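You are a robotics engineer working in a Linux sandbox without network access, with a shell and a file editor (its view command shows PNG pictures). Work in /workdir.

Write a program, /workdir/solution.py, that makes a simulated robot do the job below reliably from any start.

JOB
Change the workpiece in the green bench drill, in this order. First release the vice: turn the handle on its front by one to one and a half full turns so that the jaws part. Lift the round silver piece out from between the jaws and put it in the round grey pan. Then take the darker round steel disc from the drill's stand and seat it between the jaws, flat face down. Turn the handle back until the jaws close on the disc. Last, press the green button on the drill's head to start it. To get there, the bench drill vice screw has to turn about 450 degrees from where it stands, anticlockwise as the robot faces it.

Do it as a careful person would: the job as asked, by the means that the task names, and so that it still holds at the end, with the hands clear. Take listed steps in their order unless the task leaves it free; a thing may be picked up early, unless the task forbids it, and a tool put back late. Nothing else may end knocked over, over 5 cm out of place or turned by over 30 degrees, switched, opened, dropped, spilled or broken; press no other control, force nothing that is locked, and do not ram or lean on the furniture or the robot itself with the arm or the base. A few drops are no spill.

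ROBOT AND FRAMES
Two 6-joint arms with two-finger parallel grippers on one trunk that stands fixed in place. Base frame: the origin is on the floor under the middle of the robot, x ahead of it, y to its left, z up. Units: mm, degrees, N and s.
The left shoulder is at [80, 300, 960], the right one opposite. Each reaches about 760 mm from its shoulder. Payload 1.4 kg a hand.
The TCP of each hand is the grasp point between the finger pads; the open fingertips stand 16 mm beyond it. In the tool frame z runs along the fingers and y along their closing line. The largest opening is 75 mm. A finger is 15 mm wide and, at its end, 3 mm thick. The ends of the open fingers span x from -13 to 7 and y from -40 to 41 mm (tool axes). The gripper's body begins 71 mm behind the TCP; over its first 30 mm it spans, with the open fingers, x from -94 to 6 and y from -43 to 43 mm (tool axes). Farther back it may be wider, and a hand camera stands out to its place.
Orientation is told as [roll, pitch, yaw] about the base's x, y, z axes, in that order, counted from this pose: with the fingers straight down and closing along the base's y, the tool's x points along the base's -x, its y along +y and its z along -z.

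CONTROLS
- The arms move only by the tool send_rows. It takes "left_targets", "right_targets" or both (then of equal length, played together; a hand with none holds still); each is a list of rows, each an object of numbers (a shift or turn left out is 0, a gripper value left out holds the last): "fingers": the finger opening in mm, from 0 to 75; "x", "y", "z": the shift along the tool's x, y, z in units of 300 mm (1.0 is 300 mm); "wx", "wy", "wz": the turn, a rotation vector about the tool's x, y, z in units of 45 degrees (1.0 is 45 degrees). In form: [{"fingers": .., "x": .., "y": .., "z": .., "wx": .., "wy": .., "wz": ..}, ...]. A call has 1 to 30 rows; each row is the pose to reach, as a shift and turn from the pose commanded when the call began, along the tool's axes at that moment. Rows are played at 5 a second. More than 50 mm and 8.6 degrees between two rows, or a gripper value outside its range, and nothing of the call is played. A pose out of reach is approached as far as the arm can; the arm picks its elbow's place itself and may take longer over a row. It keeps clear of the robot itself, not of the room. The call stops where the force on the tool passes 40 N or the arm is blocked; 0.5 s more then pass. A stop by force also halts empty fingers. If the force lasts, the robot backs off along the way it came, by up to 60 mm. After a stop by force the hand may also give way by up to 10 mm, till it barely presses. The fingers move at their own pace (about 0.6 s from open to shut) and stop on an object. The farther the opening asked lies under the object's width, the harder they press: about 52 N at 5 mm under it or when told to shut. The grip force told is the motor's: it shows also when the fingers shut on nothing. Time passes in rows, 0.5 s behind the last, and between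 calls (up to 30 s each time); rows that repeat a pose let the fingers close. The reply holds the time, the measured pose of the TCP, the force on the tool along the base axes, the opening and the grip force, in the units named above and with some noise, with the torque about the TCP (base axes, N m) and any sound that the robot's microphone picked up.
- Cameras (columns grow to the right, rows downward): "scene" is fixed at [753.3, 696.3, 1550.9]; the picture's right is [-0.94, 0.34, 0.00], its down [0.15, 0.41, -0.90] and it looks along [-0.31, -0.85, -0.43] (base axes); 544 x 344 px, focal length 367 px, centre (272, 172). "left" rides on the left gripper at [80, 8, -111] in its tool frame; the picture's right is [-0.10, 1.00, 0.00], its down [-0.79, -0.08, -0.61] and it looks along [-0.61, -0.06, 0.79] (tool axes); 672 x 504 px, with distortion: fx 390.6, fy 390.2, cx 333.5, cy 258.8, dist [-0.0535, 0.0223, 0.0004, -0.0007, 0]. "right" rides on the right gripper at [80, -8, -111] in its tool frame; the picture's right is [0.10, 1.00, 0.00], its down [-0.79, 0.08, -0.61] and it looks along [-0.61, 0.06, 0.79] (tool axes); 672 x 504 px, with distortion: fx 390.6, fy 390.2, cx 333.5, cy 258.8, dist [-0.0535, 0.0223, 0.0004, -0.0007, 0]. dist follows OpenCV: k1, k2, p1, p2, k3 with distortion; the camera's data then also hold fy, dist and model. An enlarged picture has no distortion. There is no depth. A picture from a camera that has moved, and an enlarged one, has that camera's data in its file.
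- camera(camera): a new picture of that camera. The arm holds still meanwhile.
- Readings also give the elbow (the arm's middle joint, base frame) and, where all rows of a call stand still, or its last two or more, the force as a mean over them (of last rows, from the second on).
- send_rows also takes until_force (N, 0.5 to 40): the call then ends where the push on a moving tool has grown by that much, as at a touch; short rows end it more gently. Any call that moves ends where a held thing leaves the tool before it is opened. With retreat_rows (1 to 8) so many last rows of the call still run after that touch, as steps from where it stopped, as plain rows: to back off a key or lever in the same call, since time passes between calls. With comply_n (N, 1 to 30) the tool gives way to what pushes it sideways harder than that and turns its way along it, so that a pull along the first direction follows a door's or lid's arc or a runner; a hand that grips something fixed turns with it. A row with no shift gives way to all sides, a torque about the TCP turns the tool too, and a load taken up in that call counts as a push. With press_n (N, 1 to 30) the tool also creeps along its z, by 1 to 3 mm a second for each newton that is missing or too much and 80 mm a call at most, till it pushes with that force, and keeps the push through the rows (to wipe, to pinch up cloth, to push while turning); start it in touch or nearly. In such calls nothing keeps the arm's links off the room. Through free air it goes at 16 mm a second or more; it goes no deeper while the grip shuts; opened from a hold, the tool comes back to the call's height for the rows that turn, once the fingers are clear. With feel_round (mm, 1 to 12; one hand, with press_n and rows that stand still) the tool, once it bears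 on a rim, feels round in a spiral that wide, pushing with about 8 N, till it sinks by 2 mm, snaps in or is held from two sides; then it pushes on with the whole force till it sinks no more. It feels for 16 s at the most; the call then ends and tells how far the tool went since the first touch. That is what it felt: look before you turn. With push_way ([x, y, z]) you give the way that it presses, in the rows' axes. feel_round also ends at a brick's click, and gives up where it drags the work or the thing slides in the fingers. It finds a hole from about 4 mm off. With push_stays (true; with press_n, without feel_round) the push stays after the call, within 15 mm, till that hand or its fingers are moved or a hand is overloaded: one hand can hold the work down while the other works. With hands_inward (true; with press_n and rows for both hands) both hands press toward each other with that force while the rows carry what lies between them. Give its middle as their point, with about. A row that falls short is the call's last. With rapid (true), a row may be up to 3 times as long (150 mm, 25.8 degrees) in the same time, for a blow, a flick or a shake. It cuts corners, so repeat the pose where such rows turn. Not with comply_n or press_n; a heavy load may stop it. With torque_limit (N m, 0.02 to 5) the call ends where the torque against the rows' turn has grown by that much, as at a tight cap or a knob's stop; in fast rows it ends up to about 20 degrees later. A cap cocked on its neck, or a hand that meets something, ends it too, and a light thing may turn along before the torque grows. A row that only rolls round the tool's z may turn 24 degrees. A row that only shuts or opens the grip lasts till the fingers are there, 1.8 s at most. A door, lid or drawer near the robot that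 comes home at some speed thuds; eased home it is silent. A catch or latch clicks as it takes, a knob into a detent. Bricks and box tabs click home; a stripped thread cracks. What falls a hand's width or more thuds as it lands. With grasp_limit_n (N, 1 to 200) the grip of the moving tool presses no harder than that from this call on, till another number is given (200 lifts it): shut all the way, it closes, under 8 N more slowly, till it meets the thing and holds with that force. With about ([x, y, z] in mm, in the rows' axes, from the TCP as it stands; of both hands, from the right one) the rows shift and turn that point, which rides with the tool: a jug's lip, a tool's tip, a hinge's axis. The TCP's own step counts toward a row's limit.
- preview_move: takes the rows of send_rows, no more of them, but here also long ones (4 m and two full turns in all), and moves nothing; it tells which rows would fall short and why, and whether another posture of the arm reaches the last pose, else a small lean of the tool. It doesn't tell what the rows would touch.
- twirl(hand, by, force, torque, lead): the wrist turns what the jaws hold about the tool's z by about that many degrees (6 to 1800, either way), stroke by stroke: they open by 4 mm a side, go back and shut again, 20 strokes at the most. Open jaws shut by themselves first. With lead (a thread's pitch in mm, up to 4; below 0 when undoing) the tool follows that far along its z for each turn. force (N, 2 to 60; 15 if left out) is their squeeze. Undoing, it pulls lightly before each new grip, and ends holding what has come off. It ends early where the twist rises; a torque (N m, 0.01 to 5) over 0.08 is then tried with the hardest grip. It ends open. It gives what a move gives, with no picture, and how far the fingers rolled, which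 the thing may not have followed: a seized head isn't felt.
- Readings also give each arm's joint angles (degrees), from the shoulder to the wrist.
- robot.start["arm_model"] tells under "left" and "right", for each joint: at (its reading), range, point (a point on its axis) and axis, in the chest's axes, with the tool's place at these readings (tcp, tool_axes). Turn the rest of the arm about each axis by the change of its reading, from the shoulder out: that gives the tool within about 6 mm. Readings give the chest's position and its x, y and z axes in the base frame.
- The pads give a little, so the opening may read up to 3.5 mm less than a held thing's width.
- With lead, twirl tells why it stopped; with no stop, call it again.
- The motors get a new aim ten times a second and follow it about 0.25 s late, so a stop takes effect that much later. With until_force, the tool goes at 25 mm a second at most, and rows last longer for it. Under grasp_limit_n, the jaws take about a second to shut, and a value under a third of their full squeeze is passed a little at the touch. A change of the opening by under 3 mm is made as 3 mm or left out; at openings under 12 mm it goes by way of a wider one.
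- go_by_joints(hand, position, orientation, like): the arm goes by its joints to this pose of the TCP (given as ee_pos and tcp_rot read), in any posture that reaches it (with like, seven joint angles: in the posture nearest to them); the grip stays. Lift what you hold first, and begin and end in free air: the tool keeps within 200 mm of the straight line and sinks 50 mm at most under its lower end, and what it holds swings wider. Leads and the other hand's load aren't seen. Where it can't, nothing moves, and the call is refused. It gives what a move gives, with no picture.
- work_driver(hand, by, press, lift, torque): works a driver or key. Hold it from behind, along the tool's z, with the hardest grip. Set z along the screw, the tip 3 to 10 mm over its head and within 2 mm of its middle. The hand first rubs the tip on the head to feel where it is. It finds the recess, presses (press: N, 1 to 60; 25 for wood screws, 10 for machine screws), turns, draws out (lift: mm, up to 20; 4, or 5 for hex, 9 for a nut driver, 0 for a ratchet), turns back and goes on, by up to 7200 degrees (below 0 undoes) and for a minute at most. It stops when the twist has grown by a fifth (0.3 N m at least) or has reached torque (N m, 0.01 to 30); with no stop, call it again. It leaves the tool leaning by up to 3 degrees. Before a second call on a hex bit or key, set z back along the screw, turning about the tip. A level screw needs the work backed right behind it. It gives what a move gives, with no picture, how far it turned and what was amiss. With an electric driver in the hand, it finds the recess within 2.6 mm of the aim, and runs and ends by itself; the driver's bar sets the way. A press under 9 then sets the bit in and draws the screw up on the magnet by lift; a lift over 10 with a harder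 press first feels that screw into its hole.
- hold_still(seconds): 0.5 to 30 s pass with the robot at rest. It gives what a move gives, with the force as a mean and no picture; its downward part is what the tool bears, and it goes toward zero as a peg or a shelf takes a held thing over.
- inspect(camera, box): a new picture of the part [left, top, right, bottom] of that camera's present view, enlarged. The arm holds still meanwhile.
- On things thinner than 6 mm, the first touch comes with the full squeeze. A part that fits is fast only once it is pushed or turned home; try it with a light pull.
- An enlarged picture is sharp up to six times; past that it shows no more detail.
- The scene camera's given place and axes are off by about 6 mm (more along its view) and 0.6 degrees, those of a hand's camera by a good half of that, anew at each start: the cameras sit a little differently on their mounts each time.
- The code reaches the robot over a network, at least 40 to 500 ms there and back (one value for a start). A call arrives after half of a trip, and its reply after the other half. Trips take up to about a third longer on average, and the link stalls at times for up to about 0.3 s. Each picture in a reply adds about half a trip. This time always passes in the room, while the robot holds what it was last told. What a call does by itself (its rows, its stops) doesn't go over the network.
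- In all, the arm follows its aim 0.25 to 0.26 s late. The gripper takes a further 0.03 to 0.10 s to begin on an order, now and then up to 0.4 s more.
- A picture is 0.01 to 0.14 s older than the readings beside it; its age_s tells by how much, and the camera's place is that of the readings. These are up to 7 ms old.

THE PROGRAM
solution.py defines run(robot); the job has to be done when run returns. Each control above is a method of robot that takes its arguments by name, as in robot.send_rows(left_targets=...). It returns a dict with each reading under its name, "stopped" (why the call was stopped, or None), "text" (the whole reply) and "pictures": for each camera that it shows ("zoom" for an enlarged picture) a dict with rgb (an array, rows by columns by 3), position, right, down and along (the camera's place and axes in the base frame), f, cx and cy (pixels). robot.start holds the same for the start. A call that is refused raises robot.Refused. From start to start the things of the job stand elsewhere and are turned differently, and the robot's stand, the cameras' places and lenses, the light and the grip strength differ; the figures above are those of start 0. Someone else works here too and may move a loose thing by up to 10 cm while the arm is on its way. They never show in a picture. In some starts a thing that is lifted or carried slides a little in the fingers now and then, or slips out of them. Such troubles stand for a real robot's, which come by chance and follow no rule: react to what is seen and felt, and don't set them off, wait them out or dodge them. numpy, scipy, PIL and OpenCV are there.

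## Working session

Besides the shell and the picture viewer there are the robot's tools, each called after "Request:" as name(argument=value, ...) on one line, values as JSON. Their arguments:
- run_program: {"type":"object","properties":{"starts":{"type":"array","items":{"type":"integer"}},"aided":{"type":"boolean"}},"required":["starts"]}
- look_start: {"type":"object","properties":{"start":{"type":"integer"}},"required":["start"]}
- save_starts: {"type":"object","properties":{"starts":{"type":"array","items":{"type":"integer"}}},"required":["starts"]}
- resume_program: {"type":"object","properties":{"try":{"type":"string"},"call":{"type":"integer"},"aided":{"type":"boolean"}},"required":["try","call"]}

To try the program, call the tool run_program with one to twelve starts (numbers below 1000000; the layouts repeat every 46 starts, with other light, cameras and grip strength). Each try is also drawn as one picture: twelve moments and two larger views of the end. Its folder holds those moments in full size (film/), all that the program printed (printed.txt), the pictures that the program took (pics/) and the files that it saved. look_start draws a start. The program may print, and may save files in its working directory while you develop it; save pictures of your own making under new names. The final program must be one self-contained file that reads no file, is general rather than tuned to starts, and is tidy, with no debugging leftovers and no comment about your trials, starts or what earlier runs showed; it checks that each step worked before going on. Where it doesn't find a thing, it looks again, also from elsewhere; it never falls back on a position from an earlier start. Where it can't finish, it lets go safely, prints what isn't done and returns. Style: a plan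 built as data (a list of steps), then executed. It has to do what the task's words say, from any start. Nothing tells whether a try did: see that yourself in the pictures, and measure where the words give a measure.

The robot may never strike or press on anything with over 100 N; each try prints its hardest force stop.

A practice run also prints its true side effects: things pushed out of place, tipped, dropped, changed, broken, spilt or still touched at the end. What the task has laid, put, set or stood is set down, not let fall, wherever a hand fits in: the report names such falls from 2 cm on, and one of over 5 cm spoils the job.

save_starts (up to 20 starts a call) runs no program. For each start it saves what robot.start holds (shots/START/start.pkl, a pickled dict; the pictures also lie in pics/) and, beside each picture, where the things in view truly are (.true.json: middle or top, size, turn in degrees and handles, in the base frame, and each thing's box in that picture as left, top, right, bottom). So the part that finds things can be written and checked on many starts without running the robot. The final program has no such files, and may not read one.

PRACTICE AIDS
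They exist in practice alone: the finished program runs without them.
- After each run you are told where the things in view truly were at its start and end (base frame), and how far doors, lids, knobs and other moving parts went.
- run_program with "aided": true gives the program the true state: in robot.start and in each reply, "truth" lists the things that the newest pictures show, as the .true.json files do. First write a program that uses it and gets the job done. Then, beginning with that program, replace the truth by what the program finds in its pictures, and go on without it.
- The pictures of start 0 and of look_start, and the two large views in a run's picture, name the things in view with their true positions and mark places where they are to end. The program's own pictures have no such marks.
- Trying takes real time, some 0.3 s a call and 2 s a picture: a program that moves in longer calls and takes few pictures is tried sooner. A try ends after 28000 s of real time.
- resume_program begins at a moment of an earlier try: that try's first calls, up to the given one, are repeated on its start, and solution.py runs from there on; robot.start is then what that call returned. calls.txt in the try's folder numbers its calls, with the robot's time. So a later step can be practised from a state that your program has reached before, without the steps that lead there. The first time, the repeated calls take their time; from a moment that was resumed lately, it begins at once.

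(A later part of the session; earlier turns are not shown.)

```bash
cd /workdir; cat src/30_vision.py src/40_arm.py
```

```text
# ---------------------------------------------------------------- pictures

def sample(image, pixels):
    """Interpolated values of an image at pixel positions of shape (rows, columns, 2)."""
    places = (pixels - 0.5).astype(np.float32)
    return cv2.remap(image, places[..., 0], places[..., 1], cv2.INTER_LINEAR, borderMode=cv2.BORDER_REPLICATE)


def greenness(rgb):
    """Near 1 on the machine's green paint and near 0 on everything else."""
    red, green, blue = np.moveaxis(rgb, -1, 0)
    return np.clip(((green - 0.7 * red - 0.3 * blue) / (green + 12) - 0.07) / 0.13, 0, 1)


class View:
    """A picture without distortion, and the pose that its camera reports."""

    def __init__(self, picture):
        self.focal = np.array([picture['f'], picture.get('fy', picture['f'])])
        self.middle = np.array([picture['cx'], picture['cy']])
        rgb = np.ascontiguousarray(picture['rgb'])
        if picture.get('dist') is not None:
            matrix = np.array([[self.focal[0], 0, self.middle[0]], [0, self.focal[1], self.middle[1]], [0, 0, 1]])
            rgb = cv2.undistort(rgb, matrix, np.asarray(picture['dist'], float))
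        self.rgb = cv2.GaussianBlur(rgb.astype(np.float32), (0, 0), 0.7)
        self.size = np.array(rgb.shape[1::-1])
        axes = np.c_[picture['right'], picture['down'], picture['along']]
        self.pose = pose(Rotation.from_matrix(axes).as_matrix(), picture['position'])

    def project(self, points):
        """Pixels of points given in the camera's frame."""
        return self.middle + self.focal * points[..., :2] / np.maximum(points[..., 2:], 1e-3)

    def rays(self, pixels):
        return unit(np.c_[(pixels - self.middle) / self.focal, np.ones(len(pixels))])

    def holds(self, pixels, border=3):
        return ((pixels > border) & (pixels < self.size - border)).all(-1)

    def edge_field(self, blur):
        """Per pixel: the direction of its edge (as a doubled angle) and the slope of its greenness."""
        dx, dy = (cv2.Sobel(self.rgb, -1, *order) / (8 * self.rgb.mean(2, keepdims=True) + 160) for order in ((1, 0), (0, 1)))
        doubled = np.dstack([(dx * dx - dy * dy).sum(2), 2 * (dx * dy).sum(2)])
        doubled /= np.linalg.norm(doubled, axis=2, keepdims=True) + 0.05 ** 2
        green = greenness(cv2.GaussianBlur(self.rgb, (0, 0), 0.8))
        slope = np.dstack([cv2.Sobel(green, -1, 1, 0), cv2.Sobel(green, -1, 0, 1)]) / 2
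        field = cv2.GaussianBlur(np.dstack([doubled, slope]), (0, 0), blur)
        field[[0, -1]] = field[:, [0, -1]] = 0
        return field


class Outline:
    """Points on the visible edges of solids that are given in a camera's frame."""

    def __init__(self, view, solids, wanted, spacing=5.0):
        rows = [np.zeros((0, 4))]
        for number, solid in enumerate(solids):
            if not wanted(solid):
                continue
            facing = (solid.planes[:, 3] > 0)[solid.sides]
            chosen = (facing[:, 0] != facing[:, 1]) | (facing.all(1) & solid.sharp & (solid.finish != 'shiny'))
            edges = solid.edges[chosen]
            ends = solid.points[edges]
            length = np.linalg.norm(ends[:, 0] - ends[:, 1], axis=1)
            direction = (ends[:, 0] - ends[:, 1]) / length[:, None]
            seen = length * np.linalg.norm(np.cross(direction, unit(ends.mean(1))), axis=1)
            steps = np.cumsum(seen * view.focal[0] / np.maximum(ends[..., 2].mean(1), 60) / spacing)
            marks = np.arange(0.5, steps[-1] if len(steps) else 0)
            which = np.searchsorted(steps, marks)
            begins = np.r_[0, steps][which]
            rows.append(np.c_[np.full(len(marks), number), edges[which], (marks - begins) / (steps[which] - begins)])
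        rows = np.concatenate(rows)
        self.owner, self.ends, self.share = rows[:, 0].astype(int), rows[:, 1:3].astype(int), rows[:, 3:]
        points = self.points(solids)
        self.pixels = view.project(points)
        along = view.project(self.points(solids, 1e-3)) - self.pixels + 1e-12
        self.normals = unit(along[:, ::-1] * (1, -1))
        self.keep((points[:, 2] > 30) & view.holds(self.pixels))
        distance = np.linalg.norm(self.points(solids), axis=1)
        met = [cast(solids, np.zeros(3), view.rays(self.pixels + side * self.normals)) for side in (-1.2, 1.2)]
        slack = 1.0 + 6 * distance / view.focal[0]
        own = [index == self.owner for index, _ in met]
        hidden = [~mine & (depth < distance - slack) for mine, (_, depth) in zip(own, met)]
        paint = np.array([float(solid.finish == 'green') for solid in solids] + [0.5])
        self.contrast = paint[met[1][0]] - paint[met[0][0]]
        names = np.array([solid.name for solid in solids] + [''])
        seam = (met[0][0] != met[1][0]) & (names[met[0][0]] == names[met[1][0]])
        self.keep((own[0] | own[1]) & ~hidden[0] & ~hidden[1] & ~seam)

    def keep(self, mask):
        for name, values in list(vars(self).items()):
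            setattr(self, name, values[mask])

    def points(self, solids, further=0.0):
        every = np.concatenate([solid.points for solid in solids])
        first = np.cumsum([0] + [len(solid.points) for solid in solids])[self.owner]
        share = self.share + further
        return every[first + self.ends[:, 0]] * (1 - share) + every[first + self.ends[:, 1]] * share

    def scores(self, view, field, solids, motions):
        """How well the outline lies on the picture's edges after each of the motions."""
        across, down = self.normals.T
        pattern = np.c_[across ** 2 - down ** 2, 2 * across * down, self.contrast[:, None] * self.normals]
        points = np.c_[self.points(solids), np.ones(len(pattern))].astype(np.float32)
        return np.concatenate([
            sample(field, view.project(points @ batch[:, :3].transpose(0, 2, 1))).reshape(len(batch), -1) @ pattern.ravel()
            for batch in np.array_split(np.asarray(motions, np.float32), len(motions) // 500 + 1)])

    def matches(self, view, reach, count=4):
        """The picture's best edges along each normal: their offsets in pixels and their strengths."""
        offsets = np.arange(-reach - 3.0, reach + 4.0)
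        line = self.pixels[:, None] + offsets[:, None] * self.normals[:, None]
        along = self.normals[:, None, ::-1] * (1, -1)
        colour = np.mean([sample(view.rgb, line + side * along) for side in (-1.5, 0, 1.5)], axis=0)
        level = colour.mean(2)
        slope = np.linalg.norm(colour[:, 2:] - colour[:, :-2], axis=2) / (level[:, 2:] + level[:, :-2] + 40)
        green = greenness(colour)
        step = (green[:, 6:] + green[:, 5:-1] - green[:, 1:-5] - green[:, :-6]) / 2
        before, middle, after = slope[:, 1:-3], slope[:, 2:-2], slope[:, 3:-1]
        sign = self.contrast[:, None]
        agree = np.clip(step * np.sign(sign) / 0.5, -1, 1)
        gate = np.where(sign == 0, 0.6, np.where(abs(sign) == 1, 0.2 + 0.8 * agree, 0.5 + 0.5 * agree)).clip(0.03)
        strength = middle ** 2 / (middle ** 2 + 0.07 ** 2) * gate * (middle >= before) * (middle > after)
        strength *= view.holds(line[:, 3:-3])
        place = offsets[3:-3] + 0.5 * (after - before) / np.maximum(2 * middle - before - after, 1e-6)
        best = np.argsort(-strength, axis=1)[:, :count]
        return np.take_along_axis(place, best, 1).clip(-reach, reach), np.take_along_axis(strength, best, 1)


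Fit = collections.namedtuple('Fit', 'values covariance support count')


def align(views, build, wanted, spread, start=None, reaches=(12, 6, 3)):
    """Adjust parameters until the model's edges lie on those of the pictures.

    build(parameters) gives, for each view, the solids in that camera's frame; spread is how far
    each parameter may be from zero, or their covariance. The result tells what share of
    how many outline points the pictures bear out.
    """
    values = np.zeros(len(spread)) if start is None else np.array(start, float)
    prior = np.linalg.inv(spread if np.ndim(spread) == 2 else np.diag(np.square(spread)))
    for reach in reaches:
        scenes = build(values)
        outlines = [Outline(view, solids, wanted) for view, solids in zip(views, scenes)]
        seen = [number for number, outline in enumerate(outlines) if len(outline.owner)]
        if not seen:
            return Fit(values, np.linalg.inv(prior), 0.0, 0)
        found = [outlines[n].matches(views[n], reach) for n in seen]
        offsets, strengths = (np.concatenate(part) for part in zip(*found))
        columns = []
        for step in np.eye(len(values)) * 0.01:
            changed = build(values + step)
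            columns.append(np.concatenate([
                ((views[n].project(outlines[n].points(changed[n])) - outlines[n].pixels) * outlines[n].normals).sum(1)
                for n in seen]) / 0.01)
        jacobian, change = np.array(columns).T, np.zeros(len(values))
        for width in np.geomspace(reach / 2, max(reach / 8, 0.8), 12):
            misses = offsets - (jacobian @ change)[:, None]
            weights = strengths * np.exp(-0.5 * (misses / width) ** 2)
            weights /= weights.sum(1, keepdims=True) + 0.15
            trust = 0.25 / max(width, 1.0) ** 2
            information = trust * (jacobian.T * weights.sum(1)) @ jacobian + prior
            pull = trust * jacobian.T @ (weights * misses).sum(1) - prior @ (values + change)
            change += np.linalg.solve(information, pull)
        values = values + change
    support = (strengths * np.exp(-0.5 * (misses / 1.2) ** 2)).max(1).mean()
    return Fit(values, np.linalg.inv(information), float(support), len(offsets))


def best_apart(places, scores, distance, count):
    """The highest-scoring places that lie at least the distance apart, as indices."""
    scores, chosen = np.array(scores, float), []
    while len(chosen) < count and np.isfinite(scores).any():
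        chosen.append(int(scores.argmax()))
        scores[np.linalg.norm(places - places[chosen[-1]], axis=1) < distance] = -np.inf
    return chosen


def grid(*axes):
    return np.stack(np.meshgrid(*axes, indexing='ij'), -1).reshape(-1, len(axes))


def shifts(vectors):
    matrices = np.tile(np.eye(4), (len(vectors), 1, 1))
    matrices[:, :3, 3] = vectors
    return matrices


def is_matched(solid):
    return solid.name in MATCHED


def find_drill(view, robot_solids):
    """Where the drill stands in a picture of the whole scene: (fit, pose in the base frame), best first."""
    to_camera, field = inverse(view.pose), view.edge_field(1.8)
    machine = DRILL + SLIDING_JAW + [STAND]
    offsets = grid(np.arange(-144, 150, 12), np.arange(-144, 150, 12), [0])
    motions = shifts(offsets @ to_camera[:3, :3].T)
    places, scores = [], []
    for x, y, yaw in grid((550, 850), (-300, 0, 300), np.arange(-105, 106, 5)):
        solids = moved(machine, to_camera @ pose(turn(yaw * Z), (x, y, 0)))
        outline = Outline(view, solids, lambda solid: True, 7)
        if len(outline.owner):
            places.append(offsets + (x, y, yaw))
            scores.append(outline.scores(view, field, solids, motions))
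    places, found = np.concatenate(places), []
    blockers = moved(robot_solids, to_camera)
    for x, y, yaw in places[best_apart(places * (1, 1, 5), np.concatenate(scores), 40, 6)]:
        def stance(values):
            return pose(turn((yaw + values[8]) * Z), (x + values[6], y + values[7], 0))

        fit = align([view], lambda values: [moved(machine, nudge(values) @ to_camera @ stance(values)) + blockers],
                    lambda solid: is_matched(solid) or solid.name == 'stand', SCENE_ERROR + [20, 20, 4], None, (8, 6, 4, 3))
        found.append((fit, stance(fit.values)))
    return sorted(found, key=lambda entry: -(entry[0].support - 0.15) * entry[0].count)


class Sight:
    """A view whose camera has a known place in the drill's frame."""

    def __init__(self, view, to_camera, blockers):
        self.view, self.to_camera, self.blockers = view, to_camera, blockers

    def scene(self, solids):
        return moved(solids, self.to_camera) + self.blockers

    def fit(self, build, others, spread, reaches=(8, 5, 3)):
        """Align the solids that build(values) gives, in the drill's frame, among the others."""
        rest, names = self.scene(others), {solid.name for solid in build(np.zeros(len(spread)))}
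        return align([self.view], lambda values: [moved(build(values), self.to_camera) + rest],
                     lambda solid: solid.name in names, spread, None, reaches)

    def colours(self, solid, others, points):
        """The colours at those of the points on a solid that are in plain view, and their share."""
        seen = carry(self.to_camera, points)
        pixels = self.view.project(seen)
        index, _ = cast(self.scene([solid] + others), np.zeros(3), unit(seen))
        plain = (index == 0) & self.view.holds(pixels) & (seen[:, 2] > 30)
        return sample(self.view.rgb, pixels[None])[0][plain], plain.mean()

    def search(self, solid, others, places, count=5):
        """The likeliest of the places for an upright round solid, each refined: [(merit, place)], best first."""
        view, rest = self.view, self.scene(others)
        seen = carry(self.to_camera, places + solid.centre)
        inside = view.holds(view.project(seen), -20) & (seen[:, 2] > 60)
        if not inside.any():
            return []
        places, scale = places[inside], view.focal[0] / np.median(seen[inside, 2])
        field, scores = view.edge_field(float(np.clip(1.5 * scale, 1.0, 4.0))), np.full(len(places), -np.inf)
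        spacing = float(np.clip(solid.radius * scale / 10, 1.5, 6))
        _, cell = np.unique(places // 40, axis=0, return_inverse=True)
        for members in (np.flatnonzero(cell.ravel() == number) for number in range(cell.max() + 1)):
            middle = places[members].mean(0)
            solids = [solid.moved(self.to_camera @ shift(middle))]
            outline = Outline(view, solids, lambda _: True, spacing)
            if len(outline.owner) > 8:
                outline.contrast = 2 * abs(outline.contrast) * np.sign(outline.contrast)
                motions = shifts((places[members] - middle) @ self.to_camera[:3, :3].T)
                scores[members] = outline.scores(view, field, solids, motions) / (len(outline.owner) + 10)
        top = lathe(solid.points[:, 2].max() * Z, Z, [(0, share * solid.points[:, 0].max()) for share in (0.25, 0.55, 0.8)], 16)
        behind = [cast(rest, np.zeros(3), unit(carry(self.to_camera, places + point))) for point in top[-16::4]]
        distance = np.linalg.norm(carry(self.to_camera, places + top.mean(0)), axis=1)
        scores[np.all([depth < distance - solid.radius for _, depth in behind], axis=0)] = -np.inf
        found = []
        for place in places[best_apart(places, scores, 12, count)]:
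            fit = self.fit(lambda values: [solid.moved(shift(place + (*values, 0)))], others, [5, 5],
                           np.clip(np.array([5, 3, 2]) * scale, 3, 14).round())
            place = place + (*fit.values, 0)
            colours, share = self.colours(solid.moved(shift(place)), others, place + top)
            if share > 0.25:
                found.append((fit.support * (1 - greenness(colours).mean()) * min(1, 0.5 + share), place))
        return sorted(found, key=lambda entry: -entry[0])


# ---------------------------------------------------------------- arms

TOOL_DOWN = np.diag([-1.0, 1.0, -1.0])
TURNING_JOINTS = [0, 1, 3, 4, 5, 6]
DIRECTIONS = unit(np.r_[[Z, -Z], lathe((0, 0, 0), Z, [(0, 1)], 24), lathe((0, 0, 0), Z, [(1, 1), (-1, 1)], 8),
                        lathe((0, 0, 0), Z, [(2.4, 1), (-2.4, 1), (1, 2.4), (-1, 2.4)], 4)]).astype(np.float32)


def tool_axes(azimuth, tilt, roll=0.0):
    """Fingers tilted from straight down toward an azimuth, then rolled about themselves."""
    return turn(azimuth * Z) @ turn(-tilt * Y) @ TOOL_DOWN @ turn(roll * Z)


def between(start, end, millimetres, degrees):
    """Poses along the straight way from start (left out) to end, in steps no longer than given."""
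    vector, way = turn_vector(end[:3, :3] @ start[:3, :3].T), end[:3, 3] - start[:3, 3]
    count = int(max(np.linalg.norm(way) / millimetres, np.linalg.norm(vector) / degrees)) + 1
    return [pose(turn(vector * k / count) @ start[:3, :3], start[:3, 3] + way * k / count) for k in range(1, count + 1)]


def beads(start, end, radius, count):
    return np.c_[np.linspace(start, end, count), np.full(count, radius)]


class Obstacles:
    """Quick, slightly pessimistic distances from spheres to convex solids."""

    def __init__(self, solids):
        self.extents = np.array([(solid.points @ DIRECTIONS.T).max(0) for solid in solids], np.float32)
        self.low = np.array([solid.points.min(0) for solid in solids])
        self.high = np.array([solid.points.max(0) for solid in solids])

    def clearance(self, spheres, horizon=60.0):
        centres, radii = spheres[:, :3], spheres[:, 3]
        apart = np.maximum(self.low[:, None] - centres, centres - self.high[:, None]).max(2) - radii
        solid, sphere = np.nonzero(apart < horizon)
        if not len(solid):
            return horizon
        gaps = ((centres.astype(np.float32) @ DIRECTIONS.T)[sphere] - self.extents[solid]).max(1) - radii[sphere]
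        return min(horizon, float(gaps.min()))


class Kinematics:
    """One arm's chain of six joints, in the base frame."""

    def __init__(self, start, name):
        model = start['arm_model'][name]
        chest = pose(np.array(start['chest axes']).T, start['chest position'])
        self.home = np.array(model['at'])[TURNING_JOINTS]
        self.low, self.high = np.array(model['range'])[TURNING_JOINTS].T
        self.points = carry(chest, np.array(model['point'])[TURNING_JOINTS])
        self.axes = unit(np.array(model['axis'])[TURNING_JOINTS] @ chest[:3, :3].T)
        self.tool = chest @ pose(Rotation.from_matrix(np.array(model['tool_axes']).T).as_matrix(), model['tcp'])
        twists = np.zeros((6, 4, 4))
        twists[:, :3, :3] = np.cross(np.eye(3), self.axes[:, None])
        twists[:, :3, 3] = np.cross(self.points, self.axes)
        self.twists, self.squares = twists, twists @ twists

    def chain(self, joints):
        """The tool's pose, and a point and the direction of each joint's axis."""
        angles = np.radians(joints - self.home)[:, None, None]
        links = np.eye(4) + np.sin(angles) * self.twists + (1 - np.cos(angles)) * self.squares
        for k in range(1, 6):
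            links[k] = links[k - 1] @ links[k]
        points = (links[:, :3, :3] @ self.points[..., None])[..., 0] + links[:, :3, 3]
        return links[5] @ self.tool, points, (links[:, :3, :3] @ self.axes[..., None])[..., 0]

    def solve(self, target, near, forward=None, spare=3.0):
        """Joint angles near the given ones that put the tool at the target; None if there are none."""
        joints, low = np.array(near, float), self.low + spare + [0, 0, 5, 0, 0, 0]
        for _ in range(40):
            tool, points, axes = (forward or self.chain)(joints)
            miss = np.r_[target[:3, 3] - tool[:3, 3], 200 * cv2.Rodrigues(target[:3, :3] @ tool[:3, :3].T)[0].ravel()]
            if miss @ miss < 0.01:
                return joints
            jacobian = np.c_[np.cross(axes, tool[:3, 3] - points), 200 * axes]
            step = np.degrees(np.linalg.solve(jacobian @ jacobian.T + 60 * np.eye(6), jacobian @ miss))
            before, joints = joints, np.clip(joints + step * min(1, 25 / np.abs(step).max()), low, self.high - spare)
            if np.abs(joints - before).max() < 0.003:
                break
        return joints if miss @ miss < 0.3 else None


def hand_spheres(opening, camera):
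    """Spheres that cover the gripper, in the tool's frame."""
    finger = np.concatenate([
        beads((4.5, 1.5, 14), (4.5, 2, -58), 2, 13), beads((-4, 1.5, 14), (-45, 3, -31), 2, 11),
        beads((2.5, 3.5, -10), (2.5, 21, -54), 4, 6), beads((-24, 3.5, -10), (-56, 20, -45), 4, 6),
        beads((-56, 6, -45), (-88, 6, -56), 7, 4), beads((-88, 20, -56), (-2, 20, -62), 8, 6)])
    finger[:, 1] += opening / 2
    palm = [beads((x, -36, -71), (x, 36, -71), 12, 5) for x in (-5, -31, -57, -83)]
    return np.concatenate([finger, finger * (1, -1, 1, 1), *palm, beads((-44, 0, -100), (-44, 0, -175), 31, 4),
                           beads((-82, 0, -98), (-82, 0, -98), 20, 1), beads((0, 0, camera[2]), camera, 7, 8),
                           beads(camera, camera, 17, 1)])


def link_spheres(chain):
    """Spheres that cover the upper arm, the forearm and the wrist, in the frame of the chain."""
    tool, points, _ = chain
    wrist = carry(tool, (-44, 0, -170))
    outward = unit(points[4] - carry(tool, (-44, 0, -167)))
    return np.concatenate([beads((points[1] + 2 * points[2]) / 3, points[2], 42, 3), beads(points[2], points[3], 42, 7)[1:],
                           beads(wrist + 45 * outward, wrist + 66 * outward, 39, 2)])


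def arm_solids(chain, opening, camera):
    """The whole arm as solids, in the frame of the chain."""
    tool, points, _ = chain
    spheres = link_spheres(chain)
    limbs = [(points[1], points[2], 40), (points[2], points[3], 40), (spheres[-2, :3], spheres[-1, :3], 37),
             (carry(tool, (-20, 0, camera[2])), carry(tool, camera), 12)]
    return moved(hand_solids(opening), tool) + [
        Solid('arm', 'plain', np.r_[ball(start, radius, 8), ball(end, radius, 8)]) for start, end, radius in limbs]


def find_way(start, goal, free, low, high, random):
    """A list of joint postures from start to goal whose straight connections are free, or None."""
    def passable(a, b):
        count = int(np.abs(b - a).max() / 1.5) + 2
        order = sorted(range(1, count), key=lambda k: -(k & -k))
        return all(free(a + (b - a) * k / count) for k in order)

    def grow(tree, toward, stride):
        nearest = int(np.argmin(np.abs(np.array([node for node, _ in tree]) - toward).sum(1)))
        way = toward - tree[nearest][0]
        node = tree[nearest][0] + way * min(1, stride / max(np.abs(way).max(), 1e-9))
        if free(node) and passable(tree[nearest][0], node):
            tree.append((node, nearest))
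            return True
        return False

    def trace(tree):
        nodes, at = [], len(tree) - 1
        while at is not None:
            nodes.append(tree[at][0])
            at = tree[at][1]
        return nodes

    if passable(start, goal):
        return [start, goal]
    trees = [[(start, None)], [(goal, None)]]
    for attempt in range(900):
        this, other = trees[attempt % 2], trees[1 - attempt % 2]
        around = start + (goal - start) * random.random() + random.normal(0, 18 + attempt / 20, 6)
        if grow(this, np.clip(around, low, high), 14) and grow(other, this[-1][0], 360):
            way = trace(trees[0])[::-1] + trace(trees[1])[1:]
            for _ in range(40):
                first, last = sorted(random.integers(0, len(way), 2))
                if last - first > 1 and passable(way[first], way[last]):
                    way = way[:first + 1] + way[last:]
            return way
    return None
```

```bash
cd /workdir; cat dev/rec.py dev/e4.py dev/err1.py dev/err2.py tools/load.py tools/vis.py tools/grid.py tools/mont.py
```

```text
class Recorder:
    """Development only: keeps every call and reply."""
    def __init__(s,robot): s._r=robot; s.log=[('start',{},robot.start)]; s.start=robot.start; s.Refused=robot.Refused
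    def __getattr__(s,k):
        f=getattr(s._r,k)
        def g(**kw):
            r=f(**kw); s.log.append((k,kw,r)); return r
        return g
    def save(s):
        import pickle; pickle.dump(s.log,open('log.pkl','wb'))
def truth_frame(T):
    y=[t for t in T if t['name']=='bench drill vice'][0]; sc=[t for t in T if t['name']=='bench drill vice screw'][0]
    R=turn((y['yaw']+90)*Z); p=(np.array(y['top'])+R@[3.3,0,0]+np.array(sc['pivot'])+R@[232.3,0,0])/2; p[2]=0
    return pose(R,p)
def rpose(r,h): return pose(Rotation.from_euler('xyz',r[h+'_tcp_rot'],degrees=True).as_matrix()@TOOL_DOWN,r[h+'_ee_pos'])
def rjoints(r,h): return np.array(r[h+'_joint angles'])[TURNING_JOINTS]
def run(robot):
    robot=Recorder(robot); st=robot.start; D=truth_frame(st['truth']); Di=inverse(D); rnd=np.random.default_rng(1)
    obs=Obstacles(DRILL+SURROUNDINGS+SLIDING_JAW+moved(CRANK,crank_pose(20))+moved(TRUNK,Di)+[Solid('x','plain',block((-420,-100),(-300,250),(770,815)))])
    for h,side in(('right',-1),('left',1)):
        k=Kinematics(st,h); H=hand_spheres(75,(80,8*side,-111)); cmd=rpose(st,h); q=k.home.copy()
        def clear(j):
            c=k.chain(j); S=np.r_[np.c_[carry(c[0],H[:,:3]),H[:,3]],link_spheres(c)]
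            if (side*S[:,1]).min()<-150: return -1
            return obs.clearance(np.c_[carry(Di,S[:,:3]),S[:,3]])
        goals=[]
        while len(goals)<16:
            R=tool_axes(rnd.uniform(-70,70),rnd.uniform(10,85),rnd.uniform(-70,70)*(rnd.random()<.5))
            tgt=carry(D,(rnd.uniform(-200,0),0,915)); d=rnd.uniform(200,330); a=np.radians(rnd.uniform(15,28))
            p=tgt-R@(np.array([80,0,-111])+d*np.array([-np.sin(a),0,np.cos(a)]))
            j=k.solve(pose(R,p),[0,30,90,10,90,0],spare=8)
            if j is not None and clear(j)>35: goals.append(j)
        goals.sort(key=lambda j:j[1]); goals.append(k.home)
        for g in goals:
            way=find_way(q,g,lambda j:clear(j)>min(28,clear(k.home)-1),k.low+5,k.high-5,rnd)
            if way is None: print('no way'); continue
            P=[]
            for a,b in zip(way,way[1:]):
                n=int(np.abs(b-a).max()/.25)+1; last=P[-1] if P else cmd
                for i in range(1,n+1):
                    T=k.chain(a+(b-a)*i/n)[0]
                    if i==n or np.linalg.norm(T[:3,3]-last[:3,3])>35 or np.linalg.norm(turn_vector(T[:3,:3]@last[:3,:3].T))>7: P.append(T); last=T
            for i in range(0,len(P),30):
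                rows=[]
                for T in P[i:i+30]:
                    E=inverse(cmd)@T; rows.append(dict(zip(('x','y','z','wx','wy','wz'),map(float,np.r_[E[:3,3]/300,turn_vector(E[:3,:3])/45]))))
                r=robot.send_rows(**{h+'_targets':rows}); cmd=P[i:i+30][-1]
                if r['stopped']: print(r['stopped']); robot.save(); return
            q=g; robot.camera(camera=h)
    print(robot.preview_move(left_targets=[dict(x=0.1),dict(z=4.)])['text'])
    print(robot.log[-2][2].keys())
    robot.save()
import glob,sys,time
for f in sorted(glob.glob('src/[1-4]*.py'))+['dev/rec.py','tools/vis.py']: exec(open(f).read())
M=DRILL+SLIDING_JAW+moved(CRANK,crank_pose(20))+[PIECES['silver piece'].moved(shift((-2.3,0,SEAT)))]
names={s.name for s in M}; out=[]; ims=[]
for run in sys.argv[1:]:
    log=pickle.load(open(f'runs/{run}/log.pkl','rb')); st=log[0][2]; D=truth_frame(st['truth']); he={}
    for h in('left','right'):
        v=View(st['pictures'][h]); C=inverse(v.pose)@rpose(st,h)
        x,_,sup=align([v],lambda x:[moved(hand_solids(75),nudge(x)@C)],lambda s:s.name=='finger',[3,3,3.5,.3,.3,.3],None,(24,16,8,4,3)); he[h]=nudge(x)@C
    for i,(k,kw,r) in enumerate(log):
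        if k!='camera': continue
        h=kw['camera']; v=View(r['pictures'][h]); rd=log[i-1][2]; T=rpose(rd,h); hand=moved(hand_solids(75),he[h]); t=time.time()
        C=he[h]@inverse(T)@D; want=lambda s:s.name in names
        S=moved(M+SURROUNDINGS,C)+hand; o=Outline(v,S,want,8)
        g=np.mgrid[-7:7.1:.4,-7:7.1:.4,-6:6.1:2].reshape(3,-1).T; Ms=np.tile(np.eye(4),(len(g),1,1)); Ms[:,:3,:3]=Rotation.from_rotvec(g,degrees=True).as_matrix()
        sc=o.scores(v,v.edge_field(3),S,Ms); b=g[sc.argmax()]
        x,cov,sup=align([v],lambda x:[moved(M+SURROUNDINGS,nudge(x)@C)+hand],want,[10,10,10,4,4,4],np.r_[0,0,0,b],(16,10,6,3,3))
        true=D@inverse(nudge(x)@C)@he[h]
        dp=true[:3,3]-T[:3,3]; dr=turn_vector(true[:3,:3]@T[:3,:3].T)
        out.append((run,h,rjoints(rd,h),T,true,sup,rd[h+'_contact_force']))
        print(h[0],rjoints(rd,h).round().astype(int),'dp',dp.round(1),'dr',dr.round(1),round(sup,2)) if run==sys.argv[1] else None
        ims.append(draw(v,moved(M+SURROUNDINGS,nudge(x)@C)+hand,want,k=.8))
pickle.dump(out,open('v/err1.pkl','wb')); mont([ims[i] for i in(1,7,13,20,26,31)],'v/a.png',3)
import glob,sys,time
for f in sorted(glob.glob('src/[1-4]*.py'))+['dev/rec.py','tools/vis.py']: exec(open(f).read())
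from scipy.optimize import least_squares
np.set_printoptions(suppress=True,linewidth=160)
data=pickle.load(open('v/err1.pkl','rb'))
for run in sorted({d[0] for d in data}):
  st=pickle.load(open(f'runs/{run}/log.pkl','rb'))[0][2]
  for h in('right','left'):
    k=Kinematics(st,h); ds=[d for d in data if d[0]==run and d[1]==h][:-1]
    print(run,h,'fk-vs-read',np.abs([k.chain(d[2])[0][:3,3]-d[3][:3,3] for d in ds]).max(0).round(1))
    def grav(q):
        T,P,A=k.chain(q); ms=[(1.2,(P[1]+P[2])/2,1),(1.,(P[2]+P[3])/2,2),(.45,P[3],3),(.4,P[4],4),(.7,carry(T,(-44,0,-110)),5)]
        return np.array([sum(np.cross(c-P[j],[0,0,-9.81*m])@A[j]/1000 for m,c,l in ms if l>=j) for j in range(6)])
    G=[grav(d[2]) for d in ds]
    for name,use in(('tool',[0,0,1,0]),('joints',[0,1,0,0]),('joints+tool',[0,1,1,0]),('base+tool',[1,0,1,0]),('joints+tool+flex',[0,1,1,1]),('all',[1,1,1,1])):
        m=np.repeat(use,6)
        def res(x,prior=True):
            x=x*m; r=[]
            for d,g in zip(ds,G):
                q=d[2]; T=nudge(x[:6],k.points[0])@k.chain(q+x[6:12]+x[18:]*g)[0]@inverse(k.chain(q)[0])@d[3]@nudge(x[12:18])
                r.append(np.r_[T[:3,3]-d[4][:3,3],4*turn_vector(T[:3,:3]@d[4][:3,:3].T)])
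            return np.r_[np.ravel(r),x*.1*np.r_[[1]*3,[4]*3,[2]*6,[1]*3,[2]*3,[10]*6]] if prior else np.array(r)
        s=least_squares(res,np.zeros(24),diff_step=None,x_scale=1); r=res(s.x,False)
        print('  ',name,'rms',np.sqrt((r[:,:3]**2).mean(0)).round(1),np.sqrt((r[:,3:]**2).mean(0)).round(2)/4, (s.x[m>0]).round(2) if name in('joints+tool+flex',) else '')
import glob,sys,time
for _f in sorted(glob.glob('/workdir/src/*.py'))+['/workdir/dev/rec.py','/workdir/tools/vis.py']: exec(compile(open(_f).read(),_f,'exec'))
np.set_printoptions(suppress=True,linewidth=170)
import sys; sys.path.insert(0,'/workdir/tools')
from grid import loadpic,things,drill
from mont import mont
import pickle,glob,json
def draw(view,solids,wanted=lambda s:True,k=1.5,spacing=3):
    im=cv2.resize(np.clip(view.rgb[...,::-1],0,255).astype('u1'),None,fx=k,fy=k,interpolation=cv2.INTER_CUBIC)
    o=Outline(view,solids,wanted,spacing)
    for p,c in zip(o.pixels,o.contrast):
        cv2.circle(im,(int((p[0]*k-.5)*8),int((p[1]*k-.5)*8)),6,(0,0,255) if abs(c)==1 else (255,0,255) if c else (255,255,0),-1,cv2.LINE_AA,3)
    return im
import sys; sys.path.insert(0,'/workdir/dev')
from base import *
def rectify(c,T,a,b,fix,ra,rb,k=5,step=10):
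    """resample picture onto plane of frame T with axes a (right), b (up); fix = value on third axis"""
    A=np.arange(ra[0],ra[1],1/k); B=np.arange(rb[1],rb[0],-1/k); aa,bb=np.meshgrid(A,B)
    P=np.zeros((aa.size,3)); P[:,a]=aa.ravel(); P[:,b]=bb.ravel(); P[:,3-a-b]=fix
    uv,_=project(c,P@T[:3,:3].T+T[:3,3]); uv=uv.reshape(*aa.shape,2).astype('f4')-0.5
    im=cv2.remap(np.ascontiguousarray(c['rgb'][...,::-1]),uv[...,0],uv[...,1],cv2.INTER_CUBIC)
    im=(255*(im/255.)**0.7).astype('u1'); o=im.copy()
    for x in range(int(np.ceil(ra[0]/step))*step,ra[1],step):
        X=int((x-ra[0])*k); cv2.line(o,(X,0),(X,im.shape[0]),(0,255,255),1)
    for y in range(int(np.ceil(rb[0]/step))*step,rb[1],step):
        Y=int((rb[1]-y)*k); cv2.line(o,(0,Y),(im.shape[1],Y),(0,255,255),1)
    im=cv2.addWeighted(im,.75,o,.25,0)
    for x in range(int(np.ceil(ra[0]/step/2))*step*2,ra[1],step*2): cv2.putText(im,str(x),(int((x-ra[0])*k)-8,12),0,.4,(0,255,255),1)
    for y in range(int(np.ceil(rb[0]/step/2))*step*2,rb[1],step*2): cv2.putText(im,str(y),(0,int((rb[1]-y)*k)+4),0,.4,(0,255,255),1)
    return im
import json
def loadpic(f):
    c=json.load(open(f.replace('.png','.json')))
    c={k:(np.array(v) if isinstance(v,list) else v) for k,v in c.items()}
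    c['rgb']=cv2.imread(f)[...,::-1].copy(); return c
def things(s):
    return json.load(open(f'/workdir/shots/{s%46}/pics/000_scene.true.json'))['things']
def drill(s):
    T=things(s); y=[t for t in T if t['name']=='bench drill vice'][0]
    R=Rz(y['yaw']+90); sc=[t for t in T if t['name']=='bench drill vice screw'][0]
    p=(np.array(y['top'])+R@[3.3,0,0]+np.array(sc['pivot'])+R@[232.3,0,0])/2; p[2]=0
    return pose(R,p)
def ray(c,uv):
    return unit(c['along']+c['right']*(uv[0]-c['cx'])/c['f']+c['down']*(uv[1]-c['cy'])/c['f'])
def anchor(cs,c0,uv,P):
    a=ray(c0,uv); b=unit(P-c0['position']); R=rv(np.cross(a,b))
    for c in cs:
        for k in('right','down','along'): c[k]=R@c[k]
import sys,cv2,numpy as np
def mont(files,out,cols=3,scale=1.0,labels=None):
    ims=[]
    for i,f in enumerate(files):
        im=cv2.imread(f) if isinstance(f,str) else f
        im=cv2.resize(im,None,fx=scale,fy=scale,interpolation=cv2.INTER_AREA if scale<1 else cv2.INTER_CUBIC)
        if labels: cv2.putText(im,str(labels[i]),(4,16),cv2.FONT_HERSHEY_SIMPLEX,0.55,(0,255,255),2)
        ims.append(im)
    h=max(i.shape[0] for i in ims); w=max(i.shape[1] for i in ims)
    rows=(len(ims)+cols-1)//cols
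    M=np.zeros((rows*h,cols*w,3),np.uint8)
    for k,im in enumerate(ims):
        r,c=divmod(k,cols); M[r*h:r*h+im.shape[0],c*w:c*w+im.shape[1]]=im
    cv2.imwrite(out,M)
if __name__=='__main__':
    out=sys.argv[1]; cols=int(sys.argv[2]); sc=float(sys.argv[3]); fs=sys.argv[4:]
    mont(fs,out,cols,sc,[ '/'.join(x for x in f.split('/') if x not in('pics','runs','shots'))[-34:] for f in fs])
```

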